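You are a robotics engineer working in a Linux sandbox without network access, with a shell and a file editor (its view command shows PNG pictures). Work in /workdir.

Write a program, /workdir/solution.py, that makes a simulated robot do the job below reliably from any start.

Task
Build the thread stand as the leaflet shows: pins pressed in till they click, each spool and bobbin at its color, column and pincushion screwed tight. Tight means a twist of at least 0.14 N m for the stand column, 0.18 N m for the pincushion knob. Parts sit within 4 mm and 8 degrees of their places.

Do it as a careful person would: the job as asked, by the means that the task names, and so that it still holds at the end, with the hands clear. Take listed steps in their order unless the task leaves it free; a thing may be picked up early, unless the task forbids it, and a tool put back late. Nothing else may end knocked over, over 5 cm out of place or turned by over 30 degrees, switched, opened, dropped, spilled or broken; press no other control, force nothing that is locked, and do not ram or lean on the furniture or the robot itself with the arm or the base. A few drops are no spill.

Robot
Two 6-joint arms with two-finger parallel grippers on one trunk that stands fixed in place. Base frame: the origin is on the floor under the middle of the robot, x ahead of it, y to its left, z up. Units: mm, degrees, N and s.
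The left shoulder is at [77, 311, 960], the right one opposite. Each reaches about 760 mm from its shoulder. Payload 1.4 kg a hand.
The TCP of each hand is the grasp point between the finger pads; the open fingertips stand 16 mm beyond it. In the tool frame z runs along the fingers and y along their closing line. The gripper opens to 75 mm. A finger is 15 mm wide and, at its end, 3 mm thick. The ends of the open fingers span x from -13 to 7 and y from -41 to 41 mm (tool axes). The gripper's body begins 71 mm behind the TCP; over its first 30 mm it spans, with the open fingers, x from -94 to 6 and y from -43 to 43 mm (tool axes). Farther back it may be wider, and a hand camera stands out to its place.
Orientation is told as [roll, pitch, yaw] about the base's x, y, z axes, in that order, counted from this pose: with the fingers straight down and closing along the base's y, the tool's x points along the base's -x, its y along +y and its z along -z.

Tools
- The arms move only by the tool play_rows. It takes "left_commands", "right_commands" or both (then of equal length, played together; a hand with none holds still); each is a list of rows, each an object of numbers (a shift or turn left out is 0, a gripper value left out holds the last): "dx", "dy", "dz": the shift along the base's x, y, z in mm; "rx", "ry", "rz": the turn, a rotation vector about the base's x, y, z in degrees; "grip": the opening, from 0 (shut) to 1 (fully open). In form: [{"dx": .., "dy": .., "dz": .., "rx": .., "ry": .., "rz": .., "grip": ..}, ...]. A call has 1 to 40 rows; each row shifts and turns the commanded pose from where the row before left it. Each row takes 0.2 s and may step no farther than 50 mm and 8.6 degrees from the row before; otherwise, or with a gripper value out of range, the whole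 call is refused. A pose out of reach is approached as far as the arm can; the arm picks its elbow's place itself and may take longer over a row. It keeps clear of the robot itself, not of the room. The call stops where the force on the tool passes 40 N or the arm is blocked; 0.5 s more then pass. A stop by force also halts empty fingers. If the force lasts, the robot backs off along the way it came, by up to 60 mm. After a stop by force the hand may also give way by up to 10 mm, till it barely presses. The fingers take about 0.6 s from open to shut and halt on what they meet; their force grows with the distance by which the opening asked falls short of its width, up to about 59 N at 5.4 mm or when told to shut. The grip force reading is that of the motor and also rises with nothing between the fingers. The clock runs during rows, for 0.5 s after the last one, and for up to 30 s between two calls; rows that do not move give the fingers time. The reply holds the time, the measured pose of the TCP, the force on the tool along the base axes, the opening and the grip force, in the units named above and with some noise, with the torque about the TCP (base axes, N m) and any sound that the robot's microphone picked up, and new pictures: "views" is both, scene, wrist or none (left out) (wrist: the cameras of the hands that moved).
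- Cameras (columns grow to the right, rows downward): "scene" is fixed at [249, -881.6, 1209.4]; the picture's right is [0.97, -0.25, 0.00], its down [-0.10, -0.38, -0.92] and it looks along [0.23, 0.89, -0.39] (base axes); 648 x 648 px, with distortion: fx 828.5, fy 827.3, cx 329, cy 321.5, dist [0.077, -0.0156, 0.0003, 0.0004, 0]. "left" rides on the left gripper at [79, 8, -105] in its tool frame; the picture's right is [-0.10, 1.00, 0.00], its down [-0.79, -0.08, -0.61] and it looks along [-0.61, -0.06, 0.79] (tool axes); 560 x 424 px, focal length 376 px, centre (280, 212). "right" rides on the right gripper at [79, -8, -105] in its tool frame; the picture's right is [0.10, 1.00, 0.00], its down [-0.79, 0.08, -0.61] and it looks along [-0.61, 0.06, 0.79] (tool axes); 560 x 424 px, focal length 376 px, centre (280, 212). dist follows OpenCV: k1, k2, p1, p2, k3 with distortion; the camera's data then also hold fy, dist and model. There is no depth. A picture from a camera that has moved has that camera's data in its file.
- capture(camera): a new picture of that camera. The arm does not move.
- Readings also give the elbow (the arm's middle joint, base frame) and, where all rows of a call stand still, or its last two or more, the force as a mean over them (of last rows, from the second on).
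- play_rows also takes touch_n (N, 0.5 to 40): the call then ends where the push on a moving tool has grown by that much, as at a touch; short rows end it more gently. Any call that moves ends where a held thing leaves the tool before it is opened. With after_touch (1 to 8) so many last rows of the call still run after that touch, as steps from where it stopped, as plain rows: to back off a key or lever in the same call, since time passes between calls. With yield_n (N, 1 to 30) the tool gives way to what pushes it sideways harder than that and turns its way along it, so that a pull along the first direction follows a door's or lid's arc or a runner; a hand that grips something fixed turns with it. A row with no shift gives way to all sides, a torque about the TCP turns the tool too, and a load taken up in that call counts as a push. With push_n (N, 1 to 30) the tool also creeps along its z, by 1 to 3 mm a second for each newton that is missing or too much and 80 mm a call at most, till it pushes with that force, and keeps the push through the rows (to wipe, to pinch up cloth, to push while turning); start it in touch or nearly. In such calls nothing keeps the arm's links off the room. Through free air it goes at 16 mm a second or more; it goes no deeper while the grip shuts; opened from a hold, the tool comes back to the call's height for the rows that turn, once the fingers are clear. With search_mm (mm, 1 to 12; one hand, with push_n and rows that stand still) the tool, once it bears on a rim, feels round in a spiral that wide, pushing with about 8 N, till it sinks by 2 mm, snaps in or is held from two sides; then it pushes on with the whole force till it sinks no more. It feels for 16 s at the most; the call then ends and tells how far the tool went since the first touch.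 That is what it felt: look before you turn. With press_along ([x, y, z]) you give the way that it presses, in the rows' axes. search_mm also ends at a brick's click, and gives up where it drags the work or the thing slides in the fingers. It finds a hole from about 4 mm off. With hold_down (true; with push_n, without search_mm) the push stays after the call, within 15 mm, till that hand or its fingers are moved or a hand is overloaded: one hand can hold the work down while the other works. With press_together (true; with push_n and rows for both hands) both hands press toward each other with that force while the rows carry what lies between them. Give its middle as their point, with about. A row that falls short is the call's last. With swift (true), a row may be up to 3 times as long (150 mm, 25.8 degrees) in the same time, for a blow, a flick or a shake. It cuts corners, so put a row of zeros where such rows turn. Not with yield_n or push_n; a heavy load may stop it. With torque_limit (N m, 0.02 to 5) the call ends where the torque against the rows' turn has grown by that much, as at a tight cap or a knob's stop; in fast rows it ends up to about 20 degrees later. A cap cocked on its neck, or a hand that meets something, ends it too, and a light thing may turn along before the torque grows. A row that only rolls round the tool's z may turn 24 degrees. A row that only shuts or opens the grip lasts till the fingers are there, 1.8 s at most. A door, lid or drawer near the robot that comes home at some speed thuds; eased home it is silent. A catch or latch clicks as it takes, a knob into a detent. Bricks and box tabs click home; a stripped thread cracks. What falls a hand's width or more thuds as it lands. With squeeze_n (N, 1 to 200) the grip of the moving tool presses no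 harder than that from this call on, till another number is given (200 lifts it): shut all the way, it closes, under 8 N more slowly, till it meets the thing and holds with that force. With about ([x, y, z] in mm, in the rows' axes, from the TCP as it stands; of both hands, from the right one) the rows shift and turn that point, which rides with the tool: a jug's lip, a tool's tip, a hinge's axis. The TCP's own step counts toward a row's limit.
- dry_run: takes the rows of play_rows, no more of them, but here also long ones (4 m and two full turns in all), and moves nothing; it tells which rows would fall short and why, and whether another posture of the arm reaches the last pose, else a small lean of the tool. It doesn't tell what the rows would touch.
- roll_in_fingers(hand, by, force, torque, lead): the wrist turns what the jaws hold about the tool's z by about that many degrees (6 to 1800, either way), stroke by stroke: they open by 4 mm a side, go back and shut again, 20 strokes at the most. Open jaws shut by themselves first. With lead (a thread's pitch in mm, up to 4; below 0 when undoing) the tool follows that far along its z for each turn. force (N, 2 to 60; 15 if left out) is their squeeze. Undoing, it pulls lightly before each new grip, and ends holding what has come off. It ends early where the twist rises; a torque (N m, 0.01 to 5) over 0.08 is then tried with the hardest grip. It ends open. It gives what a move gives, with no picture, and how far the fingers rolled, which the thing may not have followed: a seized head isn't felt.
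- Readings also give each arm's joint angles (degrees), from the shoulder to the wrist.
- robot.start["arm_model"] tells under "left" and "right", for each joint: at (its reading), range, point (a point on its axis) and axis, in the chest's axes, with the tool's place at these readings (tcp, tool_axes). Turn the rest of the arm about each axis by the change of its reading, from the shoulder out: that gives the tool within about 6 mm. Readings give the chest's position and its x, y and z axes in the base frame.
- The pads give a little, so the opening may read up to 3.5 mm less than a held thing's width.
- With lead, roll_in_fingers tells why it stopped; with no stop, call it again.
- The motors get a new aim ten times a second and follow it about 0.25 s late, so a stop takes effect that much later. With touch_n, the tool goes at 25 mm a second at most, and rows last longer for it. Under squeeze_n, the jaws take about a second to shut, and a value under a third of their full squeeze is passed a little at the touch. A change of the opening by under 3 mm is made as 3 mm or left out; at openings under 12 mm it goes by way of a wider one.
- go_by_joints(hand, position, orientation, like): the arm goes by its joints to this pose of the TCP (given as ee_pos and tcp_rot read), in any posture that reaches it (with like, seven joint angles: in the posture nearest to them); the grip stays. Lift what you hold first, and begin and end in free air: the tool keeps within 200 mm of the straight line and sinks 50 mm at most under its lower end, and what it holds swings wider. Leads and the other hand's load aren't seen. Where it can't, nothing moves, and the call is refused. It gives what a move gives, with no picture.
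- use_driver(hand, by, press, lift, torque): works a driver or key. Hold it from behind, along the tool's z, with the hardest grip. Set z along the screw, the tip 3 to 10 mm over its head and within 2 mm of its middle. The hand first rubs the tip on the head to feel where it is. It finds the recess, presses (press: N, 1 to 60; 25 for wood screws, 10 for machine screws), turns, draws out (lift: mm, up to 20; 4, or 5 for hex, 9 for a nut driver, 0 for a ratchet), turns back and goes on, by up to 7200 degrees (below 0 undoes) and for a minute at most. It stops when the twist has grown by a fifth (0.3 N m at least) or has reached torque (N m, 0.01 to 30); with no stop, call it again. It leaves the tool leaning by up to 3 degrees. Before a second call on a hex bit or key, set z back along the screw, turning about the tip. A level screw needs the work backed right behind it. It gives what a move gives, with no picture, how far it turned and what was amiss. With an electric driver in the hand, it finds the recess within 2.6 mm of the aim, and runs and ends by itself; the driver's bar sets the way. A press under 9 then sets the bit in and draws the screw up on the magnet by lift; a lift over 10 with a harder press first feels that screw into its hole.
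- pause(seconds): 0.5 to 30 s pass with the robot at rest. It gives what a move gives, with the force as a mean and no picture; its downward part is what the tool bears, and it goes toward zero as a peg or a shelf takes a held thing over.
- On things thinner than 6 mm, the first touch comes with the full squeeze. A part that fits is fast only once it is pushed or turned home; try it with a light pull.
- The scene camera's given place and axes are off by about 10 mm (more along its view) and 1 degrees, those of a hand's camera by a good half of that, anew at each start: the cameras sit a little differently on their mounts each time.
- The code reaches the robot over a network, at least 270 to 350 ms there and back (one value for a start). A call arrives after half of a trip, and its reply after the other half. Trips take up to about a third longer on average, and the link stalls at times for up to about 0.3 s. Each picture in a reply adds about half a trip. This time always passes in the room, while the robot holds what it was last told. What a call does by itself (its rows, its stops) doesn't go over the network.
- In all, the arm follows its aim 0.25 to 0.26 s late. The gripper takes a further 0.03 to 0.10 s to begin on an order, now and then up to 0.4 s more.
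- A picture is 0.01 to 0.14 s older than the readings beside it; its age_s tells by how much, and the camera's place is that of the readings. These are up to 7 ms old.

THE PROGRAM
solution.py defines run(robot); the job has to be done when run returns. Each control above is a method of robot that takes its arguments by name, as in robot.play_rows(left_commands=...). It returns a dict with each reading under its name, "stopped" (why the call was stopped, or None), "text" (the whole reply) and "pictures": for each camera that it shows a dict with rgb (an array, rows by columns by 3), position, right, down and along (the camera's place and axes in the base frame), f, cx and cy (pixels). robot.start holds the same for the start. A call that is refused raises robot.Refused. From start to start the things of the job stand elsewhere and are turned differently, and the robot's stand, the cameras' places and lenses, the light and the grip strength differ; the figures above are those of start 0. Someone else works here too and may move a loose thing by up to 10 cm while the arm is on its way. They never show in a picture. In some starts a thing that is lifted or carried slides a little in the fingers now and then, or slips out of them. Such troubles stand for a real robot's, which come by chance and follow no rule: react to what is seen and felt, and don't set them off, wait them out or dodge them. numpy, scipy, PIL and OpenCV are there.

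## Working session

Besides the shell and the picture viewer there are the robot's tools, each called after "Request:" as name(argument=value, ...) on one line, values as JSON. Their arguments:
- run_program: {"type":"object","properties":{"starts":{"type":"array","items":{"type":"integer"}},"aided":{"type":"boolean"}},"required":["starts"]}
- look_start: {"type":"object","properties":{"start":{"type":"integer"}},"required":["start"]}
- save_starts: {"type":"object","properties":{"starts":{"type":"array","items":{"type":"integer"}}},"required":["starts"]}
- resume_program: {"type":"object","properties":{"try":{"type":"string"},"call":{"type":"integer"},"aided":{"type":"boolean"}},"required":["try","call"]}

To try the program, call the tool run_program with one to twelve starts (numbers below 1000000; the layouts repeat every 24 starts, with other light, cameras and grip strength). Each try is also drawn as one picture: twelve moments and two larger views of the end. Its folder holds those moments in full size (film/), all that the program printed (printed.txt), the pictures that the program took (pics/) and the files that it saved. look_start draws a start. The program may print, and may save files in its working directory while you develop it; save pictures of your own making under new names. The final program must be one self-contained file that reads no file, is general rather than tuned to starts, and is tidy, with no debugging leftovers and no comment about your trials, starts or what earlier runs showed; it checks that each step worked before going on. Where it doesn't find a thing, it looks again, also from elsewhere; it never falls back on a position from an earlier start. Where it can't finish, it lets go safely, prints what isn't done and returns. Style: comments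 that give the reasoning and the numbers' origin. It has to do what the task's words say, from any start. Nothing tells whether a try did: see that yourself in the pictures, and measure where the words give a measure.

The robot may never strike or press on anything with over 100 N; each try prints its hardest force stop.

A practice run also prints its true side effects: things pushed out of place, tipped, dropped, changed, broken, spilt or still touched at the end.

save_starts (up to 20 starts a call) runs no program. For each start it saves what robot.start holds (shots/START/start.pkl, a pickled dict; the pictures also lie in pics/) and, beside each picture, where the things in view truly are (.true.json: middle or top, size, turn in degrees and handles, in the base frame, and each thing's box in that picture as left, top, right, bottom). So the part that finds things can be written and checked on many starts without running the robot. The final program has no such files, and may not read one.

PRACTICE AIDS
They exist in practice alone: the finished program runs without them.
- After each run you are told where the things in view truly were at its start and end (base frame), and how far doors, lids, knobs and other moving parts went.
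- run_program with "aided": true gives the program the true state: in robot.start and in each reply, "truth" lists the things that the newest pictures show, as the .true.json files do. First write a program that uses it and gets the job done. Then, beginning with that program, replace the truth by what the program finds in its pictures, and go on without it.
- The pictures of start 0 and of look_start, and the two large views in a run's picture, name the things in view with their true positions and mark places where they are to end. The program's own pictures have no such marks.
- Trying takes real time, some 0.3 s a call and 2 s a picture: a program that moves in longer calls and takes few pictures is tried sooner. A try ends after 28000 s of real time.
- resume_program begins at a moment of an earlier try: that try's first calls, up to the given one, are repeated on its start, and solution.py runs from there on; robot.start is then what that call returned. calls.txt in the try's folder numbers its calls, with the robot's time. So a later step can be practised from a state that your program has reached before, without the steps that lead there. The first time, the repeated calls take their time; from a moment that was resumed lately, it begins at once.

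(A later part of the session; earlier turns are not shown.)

```bash
cd /workdir; cat dev/trace.py; grep -n -i "trouble" runs/040_start151/out.txt | head -40; wc -l runs/040_start151/out.txt
```

```text
import sys,pickle,time,traceback
np.set_printoptions(precision=1,suppress=True,linewidth=200)
class Spy:
    def __init__(s,robot): s.r=robot; s.calls=0; s.pics=0; s.t=robot.start['time_s']; s.start=robot.start; s.Refused=robot.Refused; s.truth={}
    def __getattr__(s,n):
        f=getattr(s.r,n)
        def g(**k):
            r=f(**k); s.calls+=1; s.t=r['time_s']
            if r['pictures']:
                s.pics+=1
                for p in r['pictures'].values(): p['n']=s.pics
            if r['stopped']: say('STOP',r['stopped'])
            if r.get('heard'): say('heard',r['heard'])
            return r
        return g
SPY=None; REC=None
def say(*a): print('%4.0f c%d p%d'%(SPY.t,SPY.calls,SPY.pics),*a)
def rec(*a): pickle.dump(a,REC); REC.flush()
def pack(t): return None if t is None else (t.shape.name,t.p,t.R,[(x.shape.name,x.p) for x in getattr(t.shape,'parts',[])],t.support,t.evidence)
_vi=View.__init__
def _view_init(self,arm,picture):
    _vi(self,arm,picture); self.n=picture.get('n',0); self.truth=arm.reply.get('truth')
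    rec('view',self.n,dict(side=arm.side,motors=arm.motors,command=arm.command,opening=arm.opening,errors=arm.errors,t=SPY.t,truth=self.truth,white=arm.white,held=pack(arm.held),pic={k:picture[k] for k in('f','cx','cy')}))
View.__init__=_view_init
def wrap_(cls,name,after=None,before=None):
    f=getattr(cls,name)
    def g(self,*a,**k):
        c0=time.process_time(); b=before(self,*a,**k) if before else None
        try: r=f(self,*a,**k)
        except Trouble as e: say('!',name,e); raise
        if after: after(self,r,b,time.process_time()-c0,*a,**k)
        return r
    setattr(cls,name,g)
def tl(t): return '%s %s t%.0f s%.2f e%.0f'%(t.shape.name,t.p,angle(t.axis,UP)/DEG,t.support,t.evidence)
TN={'spool':'embroidery spool','bobbin':'bobbin','dish':'notions dish','thimble':'thimble','pin':'spool pin','column':'stand column','pincushion':'pincushion knob'}
def _base(s,r,b,c,view):
    rec('fit',view.n,'base',pack(r)); say('  base',r.p,'d',r.p-b.p,'yaw%+.1f'%(turn_of(r.R@b.R.T)[2]/DEG),'s%.2f e%.0f'%(r.support,r.evidence))
wrap_(Eyes,'sight_base',_base,lambda s,v:s.table.base)
def _held(s,r,b,c,view,*a,**k):
    t=r.carried(*view.tool); t.support,t.evidence=r.support,r.evidence; rec('fit',view.n,'held',pack(t)); say('  held d',r.p-b.p,'turn',turn_of(swing(b.axis,r.axis))/DEG,'s%.2f e%.0f'%(r.support,r.evidence),'SLID' if s.gripped is not b else '','w',view.arm.opening)
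wrap_(Hands,'sight_held',_held,lambda s,v,*a,**k:s.gripped)
def _insp(s,r,b,c,guess):
    say('inspect',guess.shape.name,guess.p,'->',tl(r[0]) if r[0] else None,'cpu%.0f'%c)
    for v in r[1]: rec('fit',v.n,'inspect',pack(r[0] or guess))
wrap_(Eyes,'inspect',_insp)
def _refit(s,r,b,c,thing,views):
    if sys._getframe(2).f_code.co_name=='reach': rec('fit',views[-1].n,'reach%d'%len(views),pack(r)); say('  refit',len(views),'d',r.p-thing.p,'s%.2f e%.0f'%(r.support,r.evidence))
wrap_(Eyes,'refit',_refit)
def hl(h): return '%s lean%.0f d%.0f az%.0f c%.1f'%(h.arm.side,h.grasp.lean/DEG,h.grasp.pad[2],math.atan2(*-h.grasp.hand(h.thing)[1][1::-1,0])/DEG,h.cost)
wrap_(Planner,'plan',lambda s,r,b,c,*a:say('route','TURN%.0f'%(r[0]/DEG) if r[0] else '',hl(r[1]),'->',hl(r[2]),r[2].thing.p,'t%.0f'%(angle(r[2].thing.axis,UP)/DEG),'SEAT' if r[3] else 'REST','gap',r[1].grasp.gap,'cpu%.0f'%c))
wrap_(Builder,'turn_base',lambda s,r,b,c,by:say('turned %.0f'%(by/DEG)))
wrap_(Arm,'settle',lambda s,r,b,c,*a,**k:k.get('tries')!=0 and say('  settle %.1f in %d'%(r,SPY.calls-b)),lambda *a,**k:SPY.calls)
def ft(a): return 'F %s'%np.array(a.reply[a.side+'_contact_force'])
wrap_(Arm,'sink',lambda s,r,b,c,way,force:say('  sink %.1f:'%way,s.pose()[0]-b[0],'in',SPY.calls-b[1],ft(s)),lambda s,*a:(s.pose()[0],SPY.calls))
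wrap_(Hands,'close',lambda s,r,b,c,arm,g,sh:say('  close',arm.opening,arm.reply[arm.side+'_grasp_force']))
wrap_(Hands,'put',lambda s,r,b,c,h:say('put',tl(s.table.loose[-1])))
wrap_(Builder,'insert',lambda s,r,b,c,h,seat:say('inserted',seat.shape.name))
def tru(arm):
    if not arm.held or not arm.reply.get('truth'): return ''
    t=arm.held.carried(*arm.pose()); L=[x for x in arm.reply['truth'] if x['name']==TN[t.shape.name.split()[-1]] and norm(x['centre']-t.p)<25]
    return 'bel %.1f true %s t%s'%(t.at(0)[2],L[0]['foot_top_z'][0],L[0]['tilt']) if L else ''
wrap_(Builder,'sink_and_aim',lambda s,r,b,c,arm,seat,*a:say('  depth %.1f'%s.depth(arm,seat,*r),tru(arm)))
wrap_(Builder,'bearing_aim',lambda s,r,b,c,arm,seat,*a:say('  bears',arm.held.shape.name,'%.1f'%b),lambda s,*a:s.depth(*a))
wrap_(Builder,'lower',lambda s,r,b,c,arm,seat,*a:say('  lowered',r,'%.1f'%s.depth(arm,seat,*a),tru(arm)))
wrap_(Builder,'check',lambda s,r,b,c,seat,*a:say('checked',seat.shape.name,'%.1f'%r,'looks',SPY.pics-b),lambda *a:SPY.pics)
wrap_(Builder,'slide_base',lambda s,r,b,c,h,shift:say('slid base',hl(h),shift))
wrap_(Builder,'lift_off',lambda s,r,b,c,*a:say('lifted off'))
wrap_(Builder,'press_top',lambda s,r,b,c,*a:say('pressed top'))
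def _sent(s,r,b,c,*a,**k):
    rec('send',SPY.calls,SPY.t,s.side,s.command,s.motors,s.lead.copy(),s.reply[s.side+'_contact_force'],s.reply[s.side+'_torque'],sys._getframe(2).f_code.co_name)
    if sys._getframe(3).f_code.co_name=='press':
        L=sys._getframe(3).f_locals; h,t=s.pose(); say('    push',L['force'],h+t@L['point']-L['p']-L['R']@L['point'],turn_of(t@L['R'].T)/DEG,ft(s))
wrap_(Arm,'send',_sent)
wrap_(Builder,'press',lambda s,r,b,c,arm,*a,**k:say('press',arm.clicked,SPY.calls-b,ft(arm)),lambda *a,**k:SPY.calls)
wrap_(Builder,'off_seat',lambda s,r,b,c,seat,v:say('height',seat.shape.name,*([None] if r is None else ['s%.2f'%r.support,'t%.0f'%(angle(r.axis,UP)/DEG),'%.1f'%r.p[2]])))
wrap_(Builder,'swing_round',lambda s,r,b,c,arm,pose,ax,an,push=0,**k:push and say('  swing %.0f push %d twist %.2f'%(an[-1]/DEG,push,r),ft(arm)))
wrap_(Planner,'stroke',lambda s,r,b,c,*a:sys._getframe(2).f_code.co_name!='plan' and say('stroke',r[0] and hl(r[0]),'%.0f'%(r[1]/DEG)))
def _surv(s,r,b,c):
    say('survey cpu%.0f'%c,'base',s.table.base.p,'front',MAP_X[s.table.top].min(),'; '.join('%s %s t%.0f s%.2f'%(t.shape.name,t.p[:2].astype(int),angle(t.axis,UP)/DEG,t.support) for t in s.table.loose if t.support<.5 or angle(t.axis,UP)>.2))
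wrap_(Eyes,'survey',_surv)
wrap_(Calibration,'solve',lambda s,r,b,c:say('calib %.2f'%r,len(s.sightings)))
SEATS=[x for seats in STEPS for x in seats]
def state(s,*a):
    say('=====',*[x[0].shape.name for x in a]); tb=s.table
    rec('state',SPY.calls,dict(mounted=[SEATS.index(x) for x in s.mounted],done=[SEATS.index(x) for x in s.done],arms=[(a.errors,a.command,a.lead,a.white) for a in s.arms],base=pack(tb.base),loose=[pack(t) for t in tb.loose]))
    pickle.dump({k:v for k,v in tb.__dict__.items() if k not in('base','loose')},open('maps.pkl','wb'))
wrap_(Builder,'advance',None,state); wrap_(Builder,'audit',None,state)
def records(d):
    f=open(f'/workdir/runs/{d}/rec.pkl','rb'); o=[]
    while True:
        try: o.append(pickle.load(f))
        except EOFError: return o
ALLSHAPES={s.name:s for s in [STUD,PEG,COLUMN,PIN,THIMBLE,DISH,CUSHION,*SPOOLS.values(),*BOBBINS.values()]}
def unpack(k):
    t=Thing(BaseShape([Thing(ALLSHAPES[n],p,np.eye(3)) for n,p in k[3]]) if k[0]=='base' else ALLSHAPES[k[0]],k[1],k[2]); t.support,t.evidence=k[4:]; return t
def resumed(robot,d,call):
    S=[r[2] for r in records(d) if r[0]=='state' and r[1]==call][-1]; b=Builder(robot)
    for a,v in zip(b.arms,S['arms']): a.errors,a.command,a.lead,a.white=v
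    tb=b.table=Table.__new__(Table); tb.__dict__.update(pickle.load(open(f'/workdir/runs/{d}/maps.pkl','rb')))
    tb.base,tb.loose=unpack(S['base']),[unpack(k) for k in S['loose']]; b.planner=Planner(b.arms,tb)
    b.mounted={SEATS[i]:p for i,p in zip(S['mounted'],tb.base.shape.parts[2:])}; b.done={SEATS[i] for i in S['done']}; b.handy=tb.base.p.copy() if b.mounted else None; return b
def onward(b,steps,limit=3600,tries=3):
    """build, going on past failed steps"""
    for seats in steps:
        sh=seats[0].shape; site=seats[0].site
        if SPY.t>limit: return
        if sh not in(PIN,COLUMN,THIMBLE) and not any(x.shape in(PIN,COLUMN) and apart(x.site,site)<1 for x in b.done): continue
        if 'bobbin' in sh.name and not any('spool' in x.shape.name and apart(x.site,site)<1 for x in b.done): continue
        try:
            for _ in range(4*len(seats)):
                if free:=[x for x in seats if x not in b.done]: b.persist(b.advance,free,tries=tries)
        except Trouble: say('GAVE UP',sh.name)
def dev(f):
    def run(robot):
        global SPY,REC
        SPY=Spy(robot); REC=open('rec.pkl','wb'); sys.stdout=open('out.txt','w',buffering=1); t0=time.time()
        try: f(SPY)
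        except Exception: traceback.print_exc(file=sys.stdout)
        finally: say('END real %.0f cpu %.0f'%(time.time()-t0,time.process_time())); sys.stdout=sys.__stdout__
    return run
run=dev(run)
302:Trouble: the pin has tipped in the fingers
307:Trouble: the base is not where it was
312:Trouble: the base was lost from sight
317:Trouble: the base was lost from sight
322:Trouble: the base was lost from sight
327:Trouble: the base was lost from sight
332:Trouble: the base was lost from sight
337:Trouble: the base was lost from sight
342:Trouble: the base was lost from sight
347:Trouble: the base was lost from sight
353:Trouble: the base was lost from sight
358:Trouble: the base was lost from sight
363:Trouble: the base was lost from sight
368:Trouble: the base was lost from sight
370 runs/040_start151/out.txt
```

```bash
cd /workdir; cut -c1-230 runs/040_start151/out.txt | sed -n 1,260p
```

```text
  59 c20 p16 calib 0.22 0
  59 c20 p16 calib 0.41 4
  88 c27 p22 calib 0.56 10
 117 c34 p28 calib 0.55 16
 158 c37 p31 survey cpu76 base [564.   62.5 761.5] front 298.0 red spool [607 339] t90 s0.57; blue spool [540 472] t90 s0.61; green bobbin [479 455] t25 s0.68
 158 c37 p31 ===== column
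 197 c39 p32   base [563.7  62.2 761.6] d [-0.2 -0.3  0.1] yaw-0.1 s0.90 e205
 201 c41 p33   base [563.   62.6 762.1] d [-0.8  0.4  0.6] yaw+0.1 s0.89 e161
 208 c45 p33   settle 1.4 in 3
 209 c46 p33   close 6.6 49.9
 220 c50 p34 slid base left lean30 d12 az-25 c0.4 [-160.7  -14.2    0. ]
 222 c51 p35   base [412.6  48.8 762. ] d [ 0.8 -0.1  0.5] yaw+19.5 s0.89 e203
 236 c54 p37 inspect column [ 462.2 -292.2  813.4] -> column [ 461.7 -292.5  812.8] t0 s0.56 e120 cpu1
 236 c54 p37 route  right lean24 d0 az1 c0.0 -> right lean24 d0 az45 c0.0 [412.6  48.8 826.5] t0 SEAT gap 7.0 cpu2
 244 c56 p38   refit 1 d [0.6 0.4 0.8] s0.63 e60
 244 c56 p38   refit 3 d [0.8 0.4 0.8] s0.60 e189
 247 c57 p39   refit 1 d [-2.5 -0.6  0.4] s0.57 e65
 247 c57 p39   refit 4 d [-2.6 -0.6  0.5] s0.61 e257
 251 c60 p39   settle 1.5 in 2
 252 c61 p39   close 20.1 50.2
 256 c62 p40   held d [ 0.3  0.2 -0.5] turn [ 0.2  0.1 -0.1] s0.51 e37  w 20.1
 260 c63 p41   base [412.1  48.9 761.6] d [-0.5  0.   0.1] yaw+0.1 s0.81 e79
 260 c63 p41   held d [ 0.2  0.1 -0.5] turn [ 0.3  0.2 -0.1] s0.59 e42  w 20.1
 260 c63 p41   base [412.1  48.9 761.6] d [0.  0.  0.1] yaw+0.0 s0.81 e79
 264 c65 p41   settle 1.0 in 1
 272 c70 p41   sink 17.8: [ -2.3  -1.  -11.5] in 5 F [-2.8 -3.   4.7]
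 273 c71 p42   held d [ 0.5  0.  -1. ] turn [ 0.4 -0.1 -0.2] s0.52 e38  w 20.1
 273 c71 p42   base [410.7  48.5 760.9] d [-1.4 -0.4 -0.6] yaw-0.1 s0.88 e101
 273 c71 p42   depth -0.4 
 273 c71 p42   held d [-0.3  0.   0.1] turn [ 0.   0.3 -0. ] s0.50 e36  w 20.1
 273 c71 p42   base [410.7  48.5 760.9] d [-0.  -0.  -0.6] yaw-0.0 s0.88 e101
 273 c71 p42   bears column -0.4
 281 c76 p42   settle 0.6 in 3
 282 c77 p43   held d [-0.3  0.   0.2] turn [ 0.   0.4 -0. ] s0.48 e35  w 20.1
 282 c77 p43   base [411.5  48.3 762. ] d [ 0.9 -0.2  0.5] yaw-0.1 s0.90 e96
 285 c79 p43   settle 0.1 in 2
 286 c80 p44   held d [-0.3  0.   0.1] turn [ 0.   0.3 -0. ] s0.51 e36  w 20.1
 286 c80 p44   base [412.   48.2 761.8] d [ 0.5 -0.1  0.3] yaw-0.0 s0.88 e95
 295 c85 p44   sink 11.8: [ -1.2  -2.  -11.6] in 5 F [-0.7 -1.2  0.7]
 296 c86 p45   held d [-0.3 -0.   0.2] turn [ 0.1  0.4 -0. ] s0.52 e38  w 20.1
 296 c86 p45   base [411.7  47.9 761.5] d [-0.3 -0.2  0. ] yaw-0.1 s0.92 e100
 296 c86 p45   depth 5.8 
 303 c90 p45   sink 8.2: [-0.2  0.9 -0.8] in 4 F [-4.7 -4.4  6.8]
 303 c90 p45   lowered True 6.6 
 303 c90 p45 inserted column
 308 c93 p46   base [412.5  48.7 761.8] d [0.8 0.8 0.3] yaw-0.2 s0.63 e101
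 308 c93 p46 height column s0.66 t0 5.7
 308 c93 p46 checked column 5.7 looks 0
 308 c93 p46 stroke left lean6 d0 az31 c-2.1 132
 322 c96 p47   base [411.   49.5 761.7] d [-1.6  0.8  0.2] yaw+0.0 s0.71 e138
 322 c96 p47 height column s0.64 t0 6.2
 326 c98 p47   settle 1.3 in 1
 327 c99 p47   close 22.1 49.8
 332 c100 p47   swing -132 push 4 twist 0.05 F [ 3.7 -3.3  4.8]
 340 c103 p48   base [412.4  50.2 762. ] d [1.4 0.8 0.5] yaw-0.8 s0.75 e160
 340 c103 p48 height column s0.69 t0 5.8
 347 c108 p48   settle 4.4 in 4
 348 c109 p48   close 22.3 50.0
 353 c110 p48   swing -132 push 4 twist 0.08 F [ 4.9 -3.1  3. ]
 362 c113 p49   base [413.5  52.3 762.1] d [1.1 2.1 0.6] yaw-0.6 s0.74 e156
 362 c113 p49 height column s0.70 t0 5.5
 364 c115 p49   settle 1.0 in 1
 366 c116 p49   close 22.1 50.2
 371 c117 p49   swing -132 push 4 twist 0.09 F [ 4.4 -2.6  3.4]
 379 c120 p50   base [414.5  53.6 762.2] d [1.  1.3 0.7] yaw-1.5 s0.77 e164
 379 c120 p50 height column s0.69 t0 4.8
 381 c121 p50   settle 2.0 in 0
 382 c122 p50   close 22.3 49.8
 387 c123 p50   swing -132 push 4 twist 0.05 F [ 4.5 -1.5  2.2]
 395 c126 p51   base [420.   54.6 762.2] d [5.5 1.  0.7] yaw-2.8 s0.74 e161
 395 c126 p51 height column s0.68 t0 4.3
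 397 c127 p51   settle 1.8 in 0
 398 c128 p51   close 22.1 49.6
 403 c129 p51   swing -132 push 4 twist 0.07 F [ 4.  -1.5  1.7]
 411 c132 p52   base [422.4  56.1 762.3] d [2.4 1.5 0.8] yaw-2.6 s0.74 e161
 411 c132 p52 height column s0.67 t0 3.9
 415 c135 p52   settle 1.5 in 2
 416 c136 p52   close 22.3 50.1
 422 c137 p52   swing -132 push 4 twist 0.06 F [ 3.9 -2.7  3. ]
 430 c140 p53   base [423.7  56.5 762.3] d [1.4 0.4 0.8] yaw-1.9 s0.75 e162
 430 c140 p53 height column s0.70 t0 3.5
 432 c142 p53   settle 0.8 in 1
 434 c143 p53   close 22.1 50.1
 439 c144 p53   swing -132 push 4 twist 0.05 F [ 4.4 -2.   4.4]
 447 c147 p54   base [424.2  56.6 762.1] d [0.5 0.1 0.6] yaw-0.8 s0.78 e168
 447 c147 p54 height column s0.73 t0 2.9
 451 c150 p54   settle 1.4 in 2
 452 c151 p54   close 22.1 50.2
 455 c152 p54   swing -33 push 4 twist 0.04 F [-3.6  3.4  3.1]
 457 c153 p54   swing -66 push 4 twist 0.06 F [-4.1  2.5  5.7]
 459 c154 p54   swing -99 push 4 twist 0.06 F [ 3.  -1.3  4.5]
 461 c155 p54   swing -132 push 4 twist 0.05 F [ 4.7 -2.   5. ]
 469 c158 p55   base [424.2  57.5 762.2] d [-0.   0.8  0.7] yaw-0.7 s0.78 e169
 469 c158 p55 height column s0.72 t0 2.6
 474 c162 p55   settle 2.0 in 3
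 476 c163 p55   close 22.4 50.4
 478 c164 p55   swing -33 push 4 twist 0.05 F [-2.6  2.4  4. ]
 480 c165 p55   swing -66 push 4 twist 0.07 F [-3.9  3.5  3.5]
 482 c166 p55   swing -99 push 4 twist 0.07 F [ 2.7 -1.2  3.5]
 484 c167 p55   swing -132 push 4 twist 0.08 F [ 2.3 -0.4  1.6]
 492 c170 p56   base [424.6  57.3 762.5] d [ 0.4 -0.1  1. ] yaw-0.0 s0.78 e168
 492 c170 p56 height column s0.77 t0 2.0
 495 c172 p56   settle 1.1 in 1
 496 c173 p56   close 21.9 50.4
 498 c174 p56   swing -33 push 4 twist 0.07 F [-4.2  2.6  4.2]
 500 c175 p56   swing -66 push 4 twist 0.07 F [-4.7  4.5  4.6]
 503 c176 p56   swing -99 push 4 twist 0.07 F [ 3.9 -1.7  4. ]
 505 c177 p56   swing -132 push 4 twist 0.08 F [ 3.4 -2.5  1.8]
 512 c180 p57   base [424.7  56.9 762.5] d [ 0.1 -0.4  1. ] yaw+0.0 s0.78 e168
 512 c180 p57 height column s0.72 t0 1.4
 516 c182 p57   settle 1.8 in 1
 517 c183 p57   close 22.1 50.1
 519 c184 p57   swing -33 push 4 twist 0.09 F [-4.1  2.4  4.6]
 521 c185 p57   swing -66 push 4 twist 0.05 F [-5.4  2.9  4.7]
 524 c186 p57   swing -99 push 4 twist 0.05 F [ 5.3 -2.4  5.8]
 526 c187 p57   swing -132 push 4 twist 0.30 F [ 3.3 -2.3  5.1]
 528 c188 p57   swing -132 push 12 twist 0.31 F [ 4.9 -2.4 10.9]
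 529 c189 p57   swing -134 push 12 twist 0.29 F [ 2.7 -2.2 10.1]
 531 c190 p57   swing -135 push 12 twist 0.29 F [ 2.5 -1.3 11.5]
 533 c191 p57   swing -136 push 12 twist 0.33 F [ 2.6 -1.9 11.3]
 534 c192 p57   swing -138 push 12 twist 0.27 F [ 1.3  0.  10.4]
 536 c193 p57   swing -140 push 12 twist 0.34 F [ 3.8 -2.6 10. ]
 538 c194 p57   swing -141 push 12 twist 0.37 F [ 2.7 -1.2 10.3]
 540 c195 p57   swing -142 push 12 twist 0.19 F [ 3.7 -2.4 11.1]
 541 c196 p57   swing -144 push 12 twist 0.23 F [ 3.3 -2.5  9.7]
 543 c197 p57   swing -146 push 12 twist 0.34 F [ 2.4 -0.8  9.4]
 544 c198 p57   swing -147 push 12 twist 0.51 F [ 1.2 -1.3 11. ]
 550 c201 p58   base [425.1  57.  762.5] d [0.4 0.1 1. ] yaw-0.4 s0.79 e157
 550 c201 p58 height column s0.79 t0 0.8
 550 c201 p58 checked column 0.8 looks 0
 550 c201 p58 ===== pin
 565 c204 p60 inspect pin [ 525.9 -117.8  799.4] -> pin [ 526.2 -118.   799.1] t0 s0.57 e94 cpu1
 565 c204 p60 route  right lean24 d0 az9 c0.0 -> right lean24 d0 az73 c2.5 [419. 114. 798.] t0 SEAT gap 7.0 cpu5
 574 c206 p61   refit 1 d [ 1.9 -0.3 -0.6] s0.69 e54
 574 c206 p61   refit 3 d [ 1.8 -0.3 -0.6] s0.61 e148
 577 c207 p62   refit 1 d [ 1.4  1.2 -1. ] s0.72 e58
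 577 c207 p62   refit 4 d [ 0.4  0.9 -0.5] s0.64 e206
 579 c208 p62   settle 0.9 in 0
 580 c209 p62   close 3.6 50.0
 583 c210 p63   held d [0.2 0.3 0. ] turn [-0.2  0.   0.1] s0.83 e36  w 3.6
 587 c211 p64   base [424.4  55.6 762.7] d [-0.8 -1.3  1.2] yaw-0.3 s0.75 e59
 587 c211 p64   held d [0.2 0.2 0.1] turn [-0.2  0.   0.1] s0.82 e36  w 3.7
 587 c211 p64   base [424.4  55.6 762.7] d [0.  0.  1.2] yaw+0.0 s0.74 e59
 592 c214 p64   settle 0.8 in 2
 600 c219 p64   sink 22.5: [ -2.5  -2.7 -15.5] in 5 F [-5.6 -4.8  3.6]
 601 c220 p65   held d [0.2 0.2 0. ] turn [-0.3  0.   0.1] s0.32 e14  w 3.7
 601 c220 p65   base [424.3  56.1 761.4] d [-0.1  0.5 -0.1] yaw+0.4 s0.76 e77
 601 c220 p65   depth 3.6 bel 768.3 true 772.0 t2
 601 c220 p65   held d [ 0.1 -0.1  0. ] turn [ 0. -0. -0.] s0.33 e14  w 3.7
 601 c220 p65   base [424.3  56.1 761.4] d [ 0.  -0.  -0.1] yaw+0.0 s0.76 e77
 601 c220 p65   bears pin 3.6
 618 c232 p65   settle 0.6 in 10
 619 c233 p66   held d [0.1 0.  0. ] turn [-0.  0.  0.] s0.80 e34  w 3.7
 619 c233 p66   base [424.8  56.6 762.5] d [0.5 0.6 1. ] yaw+0.1 s0.68 e73
 630 c239 p66   sink 10.3: [ -1.4  -1.5 -10.6] in 6 F [-5.2 -6.3  4.2]
 630 c240 p67   held d [-1.9  0.2 -0.6] turn [-0.  0.  0.] s0.77 e31  w 3.7
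 630 c240 p67   base [423.8  55.9 761.6] d [-1.  -0.8  0.1] yaw+0.0 s0.72 e80
 630 c240 p67   depth 3.7 bel 768.2 true 767.0 t2
 632 c241 p67     push 3 [0.8 1.2 6.6] [ 0.8 -0.1 -0. ] F [4.3 4.5 3.2]
 634 c242 p67     push 6 [0.3 0.3 4.5] [ 0.4 -0.2  0.2] F [ 1.5  0.  10.1]
 635 c243 p67 heard snap
 635 c243 p67     push 9 [-0.1  0.2 -0.9] [ 0.1 -0.1  0.3] F [-2.7 -3.9 11.2]
 636 c244 p67     push 9 [0.8 1.3 0.8] [ 0.5 -0.1  0.2] F [-1.8 -1.4  3.4]
 636 c244 p67 press True 4 F [-1.8 -1.4  3.4]
 636 c244 p67   lowered True 10.8 bel 761.1 true 760.0 t0
 636 c244 p67 inserted pin
 641 c247 p68   base [424.4  56.9 762.6] d [0.6 1.  1.1] yaw-0.3 s0.68 e82
 641 c247 p68 height pin s0.73 t1 -1.7
 641 c247 p68 checked pin -1.7 looks 0
 647 c251 p69 ===== pin
 654 c253 p71 inspect pin [ 528.8 -155.3  799.5] -> pin [ 529.3 -155.4  799.1] t0 s0.61 e92 cpu1
 654 c253 p71 route  right lean24 d0 az17 c0.0 -> right lean24 d0 az27 c0.0 [430.6  -0.2 798. ] t0 SEAT gap 7.0 cpu4
 663 c255 p72   refit 1 d [ 0.5  0.5 -0.2] s0.67 e54
 663 c255 p72   refit 3 d [ 0.6  0.5 -0.3] s0.63 e144
 666 c256 p73   refit 1 d [ 1.   0.9 -0.6] s0.69 e55
 666 c256 p73   refit 4 d [ 0.8  0.8 -0.4] s0.65 e201
 671 c260 p73   settle 1.1 in 3
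 672 c261 p73   close 3.7 49.4
 675 c262 p74   held d [0.6 0.1 0.2] turn [-0.1  0.   0. ] s0.85 e37  w 3.7
 678 c263 p75   base [425.   56.2 762.1] d [ 0.6 -0.7  0.6] yaw-0.0 s0.78 e194
 678 c263 p75   held d [0.9 0.2 0.3] turn [-0.1  0.   0.1] s0.75 e33  w 3.7
 678 c263 p75   base [425.   56.2 762.1] d [-0.  -0.   0.6] yaw-0.0 s0.78 e194
 680 c264 p75   settle 1.1 in 0
 687 c268 p75   sink 22.4: [ -2.2  -3.4 -13.9] in 4 F [-1.8 -0.8  8.2]
 688 c269 p76   held d [0.9 0.3 0.3] turn [ 0.3 -0.  -0.1] s0.65 e28  w 3.7
 688 c269 p76   base [424.5  56.1 761. ] d [-0.5 -0.1 -0.5] yaw-0.1 s0.77 e192
 688 c269 p76   depth 2.3 bel 769.4 true 772.0 t1
 688 c269 p76   held d [-0.  0. -0.] turn [ 0.1 -0.  -0. ] s0.64 e27  w 3.7
 688 c269 p76   base [424.5  56.1 761. ] d [ 0.   0.  -0.5] yaw+0.0 s0.77 e192
 688 c269 p76   bears pin 2.3
 698 c276 p76   settle 0.6 in 5
 700 c277 p77   held d [ 0.9 -0.1  0.3] turn [ 0. -0. -0.] s0.66 e29  w 3.7
 700 c277 p77   base [425.2  56.  761.9] d [ 0.7 -0.1  0.4] yaw+0.0 s0.78 e188
 705 c281 p77   settle 0.5 in 4
 706 c282 p78   held d [ 0.  0. -0.] turn [-0.1  0.   0. ] s0.69 e29  w 3.7
 706 c282 p78   base [425.1  56.2 762. ] d [-0.1  0.2  0.5] yaw+0.0 s0.78 e185
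 711 c286 p78   settle 0.4 in 4
 712 c287 p79   held d [ 1.6 -0.1  0.5] turn [ 0.1 -0.  -0. ] s0.68 e30  w 3.7
 712 c287 p79   base [425.3  56.1 761.9] d [ 0.2 -0.1  0.4] yaw+0.0 s0.79 e187
 715 c289 p79   settle 0.3 in 2
 716 c290 p80   held d [ 1.9 -0.1  0.6] turn [ 0. -0. -0.] s0.67 e31  w 3.7
 716 c290 p80   base [425.3  56.4 762.1] d [0.  0.3 0.6] yaw-0.2 s0.78 e185
 725 c295 p80   sink 10.9: [-0.7  0.  -7.2] in 5 F [-1.8 -2.   6.6]
 726 c296 p81   held d [ 3.3 -0.3  1.1] turn [-0.  0.  0.] s0.59 e28  w 3.7
 726 c296 p81   base [424.8  56.  761.1] d [-0.5 -0.3 -0.4] yaw+0.1 s0.77 e180
 726 c296 p81   depth 2.3 bel 769.4 true 772.0 t1
 729 c298 p81   settle 0.7 in 1
 730 c299 p82   held d [ 3.  -0.2  1. ] turn [ 0.1 -0.  -0. ] s0.62 e28  w 3.7
 730 c299 p82   base [425.   56.1 762. ] d [0.2 0.  0.5] yaw+0.1 s0.77 e182
 739 c304 p82   sink 10.5: [-1.4 -1.6 -8.1] in 5 F [-3.1 -2.1  6.1]
 740 c305 p83   held d [ 2.1 -0.2  0.7] turn [ 0.1  0.  -0. ] s0.66 e30  w 3.7
 740 c305 p83   base [425.4  55.9 761.2] d [ 0.4 -0.2 -0.3] yaw-0.0 s0.78 e184
 740 c305 p83   depth 2.1 bel 769.7 true 771.0 t1
 745 c308 p83   settle 0.6 in 2
 746 c309 p84   held d [ 3.7 -0.3  1.2] turn [ 0.  0. -0.] s0.57 e27  w 3.7
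 746 c309 p84   base [424.7  56.5 761.6] d [-0.8  0.6  0.1] yaw-0.0 s0.76 e182
 754 c314 p84   sink 9.8: [-0.6 -1.7 -7. ] in 5 F [-3.2 -1.5  6.8]
 755 c315 p85   held d [ 1.8 -0.1  0.6] turn [ 0.3 -0.  -0.2] s0.51 e23  w 3.7
 755 c315 p85   base [424.5  56.4 761. ] d [-0.2 -0.  -0.5] yaw+0.0 s0.76 e179
 755 c315 p85   depth 1.5 bel 770.2 true 772.0 t1
 764 c321 p85   settle 0.6 in 4
 765 c322 p86   held d [ 0.9 -0.1  0.3] turn [-0.  0.  0.] s0.74 e33  w 3.7
 765 c322 p86   base [425.   56.1 761.6] d [ 0.6 -0.3  0.1] yaw+0.2 s0.79 e189
 766 c323 p86   settle 0.4 in 1
 768 c324 p87   held d [ 1.8 -0.1  0.6] turn [-0.1  0.   0. ] s0.69 e31  w 3.7
 768 c324 p87   base [425.1  56.2 761.7] d [0.1 0.  0.2] yaw-0.2 s0.79 e188
 780 c331 p87   sink 11.3: [ -0.8  -0.8 -11.7] in 7 F [-3.  -2.8  4.7]
 781 c332 p88   held d [-1.9  0.1 -0.6] turn [ 0.1 -0.  -0. ] s0.69 e28  w 3.7
 781 c332 p88   base [424.9  56.1 761.2] d [-0.2 -0.1 -0.3] yaw+0.0 s0.79 e178
 781 c332 p88   depth 3.5 bel 768.3 true 767.0 t1
 782 c333 p88     push 3 [0.6 0.5 4.4] [-0.2  0.2  0.2] F [ 0.9  0.7 10.2]
 784 c334 p88 heard snap
 784 c334 p88     push 6 [1.1 0.3 0.1] [ 0.  -0.1  0.2] F [-0.4 -1.1 10. ]
 785 c335 p88     push 6 [1.9 1.1 1. ] [ 0.1 -0.3  0.1] F [-1.  -1.9  4.9]
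 785 c335 p88 press True 3 F [-1.  -1.9  4.9]
 785 c335 p88   lowered True 10.6 bel 761.2 true 760.0 t0
 785 c335 p88 inserted pin
 790 c338 p89   base [425.8  56.1 762. ] d [0.9 0.  0.5] yaw+0.2 s0.77 e202
 790 c338 p89 height pin s0.61 t1 -0.0
 790 c338 p89 checked pin -0.0 looks 0
 794 c341 p90 ===== pin
 801 c343 p92 inspect pin [ 532.  -192.8  798.4] -> pin [ 534.6 -191.2  798.6] t0 s0.58 e83 cpu1
 801 c343 p92 route  right lean24 d0 az13 c0.0 -> right lean24 d0 az50 c0.0 [373.2  79.2 798. ] t0 SEAT gap 7.0 cpu3
 808 c345 p93   refit 1 d [-1.1 -0.7 -0.3] s0.70 e56
 808 c345 p93   refit 3 d [-0.1 -0.4 -0.9] s0.61 e137
 811 c346 p94   refit 1 d [ 0.3  0.5 -0.2] s0.74 e59
 811 c346 p94   refit 4 d [ 0.4  0.5 -0.2] s0.65 e199
 813 c347 p94   settle 0.8 in 0
 814 c348 p94   close 3.6 50.2
 816 c349 p95   held d [0.9 0.3 0.3] turn [-0.1  0.   0.1] s0.91 e40  w 3.6
 821 c350 p96   base [424.3  56.  762.1] d [-1.5 -0.1  0.6] yaw+0.2 s0.78 e174
 821 c350 p96   held d [0.9 0.3 0.3] turn [ 0.2 -0.  -0.1] s0.79 e35  w 3.6
 821 c350 p96   base [424.3  56.  762.1] d [0.  0.  0.6] yaw-0.0 s0.78 e174
 824 c351 p96   settle 0.8 in 0
 832 c356 p96   sink 20.2: [  1.8   2.3 -12.9] in 5 F [-3.5 -4.5  5.9]
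 833 c357 p97   held d [1.4 0.2 0.5] turn [-0.4  0.   0.2] s0.82 e38  w 3.7
 833 c357 p97   base [423.8  56.3 761.6] d [-0.5  0.3  0.1] yaw+0.0 s0.75 e161
 833 c357 p97   depth 4.6 bel 767.9 true 772.0 t5
 833 c357 p97   held d [-0.   0.3 -0. ] turn [ 0.3 -0.  -0.2] s0.79 e33  w 3.7
 833 c357 p97   base [423.8  56.3 761.6] d [-0.  -0.   0.1] yaw+0.0 s0.75 e162
```

```bash
cd /workdir; cut -c1-230 runs/040_start151/out.txt | sed -n 260,315p; cat dev/ov.py
```

```text
 833 c357 p97   base [423.8  56.3 761.6] d [-0.  -0.   0.1] yaw+0.0 s0.75 e162
 833 c357 p97   bears pin 4.6
 842 c362 p97   settle 0.6 in 3
 843 c363 p98   held d [0.3 0.4 0.1] turn [ 0.5 -0.  -0.3] s0.83 e37  w 3.7
 843 c363 p98   base [424.8  56.6 762.6] d [1.  0.3 1.1] yaw-0.1 s0.73 e158
 855 c372 p98   settle 0.4 in 9
 856 c373 p99   held d [0.6 0.4 0.2] turn [ 0.5 -0.  -0.3] s0.76 e33  w 3.7
 856 c373 p99   base [424.   56.5 762. ] d [-0.8 -0.1  0.5] yaw-0.2 s0.73 e155
 859 c375 p99   settle 0.6 in 2
 860 c376 p100   held d [0.8 0.4 0.2] turn [ 0.4 -0.  -0.2] s0.79 e35  w 3.7
 860 c376 p100   base [424.7  55.8 762.2] d [ 0.7 -0.7  0.7] yaw+0.1 s0.75 e158
 867 c380 p100   sink 12.9: [-2.  -0.5 -7.8] in 4 F [-2.3 -3.   6.2]
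 868 c381 p101   held d [2.9 0.2 0.9] turn [ 0.4 -0.  -0.2] s0.83 e38  w 3.7
 868 c381 p101   base [424.2  56.2 761.7] d [-0.5  0.4  0.2] yaw+0.0 s0.73 e155
 868 c381 p101   depth 1.9 bel 770.6 true 772.0 t1
 873 c384 p101   settle 0.6 in 2
 874 c385 p102   held d [2.8 0.2 0.9] turn [ 0.4 -0.  -0.2] s0.84 e39  w 3.7
 874 c385 p102   base [424.   56.2 761.9] d [-0.2  0.   0.4] yaw-0.2 s0.74 e156
 877 c387 p102   settle 0.4 in 2
 878 c388 p103   held d [2.9 0.2 0.9] turn [ 0.4 -0.  -0.2] s0.83 e38  w 3.7
 878 c388 p103   base [424.4  56.1 762.2] d [ 0.3 -0.1  0.7] yaw+0.2 s0.75 e157
 887 c393 p103   sink 12.0: [-1.2 -1.4 -8.4] in 5 F [-1.1 -2.5  5.6]
 888 c394 p104   held d [3.3 0.1 1. ] turn [ 0.4 -0.  -0.2] s0.82 e36  w 3.7
 888 c394 p104   base [424.7  55.9 761.8] d [ 0.3 -0.2  0.3] yaw-0.0 s0.74 e158
 888 c394 p104   depth 2.2 bel 770.3 true 772.0 t1
 892 c397 p104   settle 0.4 in 2
 893 c398 p105   held d [3.2 0.2 1. ] turn [ 0.4 -0.  -0.2] s0.82 e38  w 3.7
 893 c398 p105   base [424.5  56.5 762.4] d [-0.2  0.6  0.9] yaw-0.1 s0.74 e155
 904 c404 p105   sink 10.3: [ -0.6   0.6 -14.1] in 6 F [-2.8 -2.5  5.9]
 905 c405 p106   held d [0.8 0.5 0.2] turn [-0.1  0.   0. ] s0.83 e36  w 3.7
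 905 c405 p106   base [423.9  56.9 761.2] d [-0.6  0.4 -0.3] yaw-0.0 s0.74 e145
 905 c405 p106   depth 6.6 bel 765.4 true 765.0 t2
 906 c406 p106     push 3 [4.2 4.2 6. ] [ 0.9 -0.8 -0.1] F [3.5 2.3 2.9]
 908 c407 p106     push 3 [4.5 4.6 6.3] [ 1.  -0.9 -0.1] F [0.5 1.1 0.4]
 908 c407 p106 press False 2 F [0.5 1.1 0.4]
 908 c407 p106   lowered False 5.3 bel 766.7 true 765.0 t1
 909 c408 p107   held d [1.2 0.5 0.3] turn [-0.1  0.   0.1] s0.83 e37  w 3.7
 909 c408 p107   base [424.8  56.9 762.4] d [0.9 0.  0.9] yaw-0.1 s0.74 e147
 909 c408 p107   held d [0.3 0.4 0.1] turn [ 0.4 -0.  -0.3] s0.79 e32  w 3.7
 909 c408 p107 ! bearing_aim the pin has tipped in the fingers
 909 c408 p107 ! insert the pin has tipped in the fingers
 909 c408 p107 ! advance the pin has tipped in the fingers
Trouble: the pin has tipped in the fingers
 911 c409 p108 ===== pin
 914 c410 p109 ! sight_base the base is not where it was
 914 c410 p109 ! insert the base is not where it was
 914 c410 p109 ! advance the base is not where it was
Trouble: the base is not where it was
 918 c411 p110 ! sight_base the base is not where it was
 922 c412 p111 ! sight_base the base is not where it was
 931 c414 p112 ! sight_base the base is not where it was
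 934 c415 p113 ! sight_base the base is not where it was
Trouble: the base was lost from sight
 942 c417 p114 ! sight_base the base is not where it was
 945 c418 p115 ! sight_base the base is not where it was
 954 c420 p116 ! sight_base the base is not where it was
"""ov.py run 'ids' [cols size crop_mm]: logged views with the fits that were made in them"""
from off import *
def records(d):
    f=open(f'/workdir/runs/{d}/rec.pkl','rb'); o=[]
    while True:
        try: o.append(pickle.load(f))
        except EOFError: return o
ALLSHAPES={s.name:s for s in [STUD,PEG,COLUMN,PIN,THIMBLE,DISH,CUSHION,*SPOOLS.values(),*BOBBINS.values()]}
def unpack(k):
    if k is None: return None
    t=Thing(BaseShape([Thing(ALLSHAPES[n],p,np.eye(3)) for n,p in k[3]]) if k[0]=='base' else ALLSHAPES[k[0]],k[1],k[2]); t.support,t.evidence=k[4:]; return t
class Run:
    def __init__(s,d):
        s.d=glob.glob(f'/workdir/runs/{d}')[0].split('/')[-1]; s.R=records(s.d); s.files=sorted(glob.glob(f'/workdir/runs/{s.d}/pics/*.png'),key=lambda f:int(f.split('/')[-1].split('_')[0]))[3:]
        s.V={r[1]:r[2] for r in s.R if r[0]=='view'}
        class Rb: start=pickle.load(open('/workdir/shots/0/start.pkl','rb'))
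        s.arms={h:Arm(Rb,h) for h in('left','right')}
        for v in s.V.values(): s.arms[v['side']].errors=v['errors']
    def view(s,n):
        v=s.V[n]; a=s.arms[v['side']]; a.motors,a.command,a.opening,a.white=v['motors'],v['command'],v['opening'],v['white']; a.held=unpack(v['held'])
        w=View(a,dict(v['pic'],rgb=cv2.imread(s.files[n-1])[...,::-1].copy())); w.n=n; w.t=v['t']; w.truth=v['truth']; w.held=a.held; return w
    def fits(s,n): return {r[2]:unpack(r[3]) for r in s.R if r[0]=='fit' and r[1]==n}
    def table(s,call=None):
        S=[r[2] for r in s.R if r[0]=='state' and (call is None or r[1]<=call)][-1]; tb=Table.__new__(Table); tb.__dict__.update(pickle.load(open(f'/workdir/runs/{s.d}/maps.pkl','rb')))
        tb.inland=room_in(tb.top); tb.base,tb.loose=unpack(S['base']),[unpack(k) for k in S['loose']]; return tb
    def pic(s,n,size=400,crop=None):
        if n not in s.V: return cv2.resize(cv2.imread(s.files[n-1])[::-1,::-1,::-1],(size,size*424//560),interpolation=cv2.INTER_AREA)
        w=s.view(n); F=s.fits(n); T=list(F.values()); main=[t for k,t in F.items() if k!='base']
        c=(main[0].p if main else w.tool[0],crop) if crop else None
        if crop and 'held' in F: c=(F['held'].at(5),crop)
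        im=draw(w,T,crop=c,size=size,others=main)[::-1,::-1].copy()
        if not crop: im=cv2.resize(im,(size,size*424//560),interpolation=cv2.INTER_AREA)
        cv2.putText(im,f"{s.d[:3]}/{s.d.split('start')[1]} p{n} t{w.t:.0f}",(4,16),0,.5,(255,0,255),1); return im
if __name__=='__main__':
    A=sys.argv[1:]+[None]*3; r=Run(A[0]); grid([r.pic(n,int(A[3] or 400),A[4] and float(A[4])) for n in eval(A[1])],int(A[2] or 4))
```

```bash
cd /workdir/dev; python ov.py 040_start151 '[105,106,107,108,109,110]' 3 520
```

```text
(no output)
```

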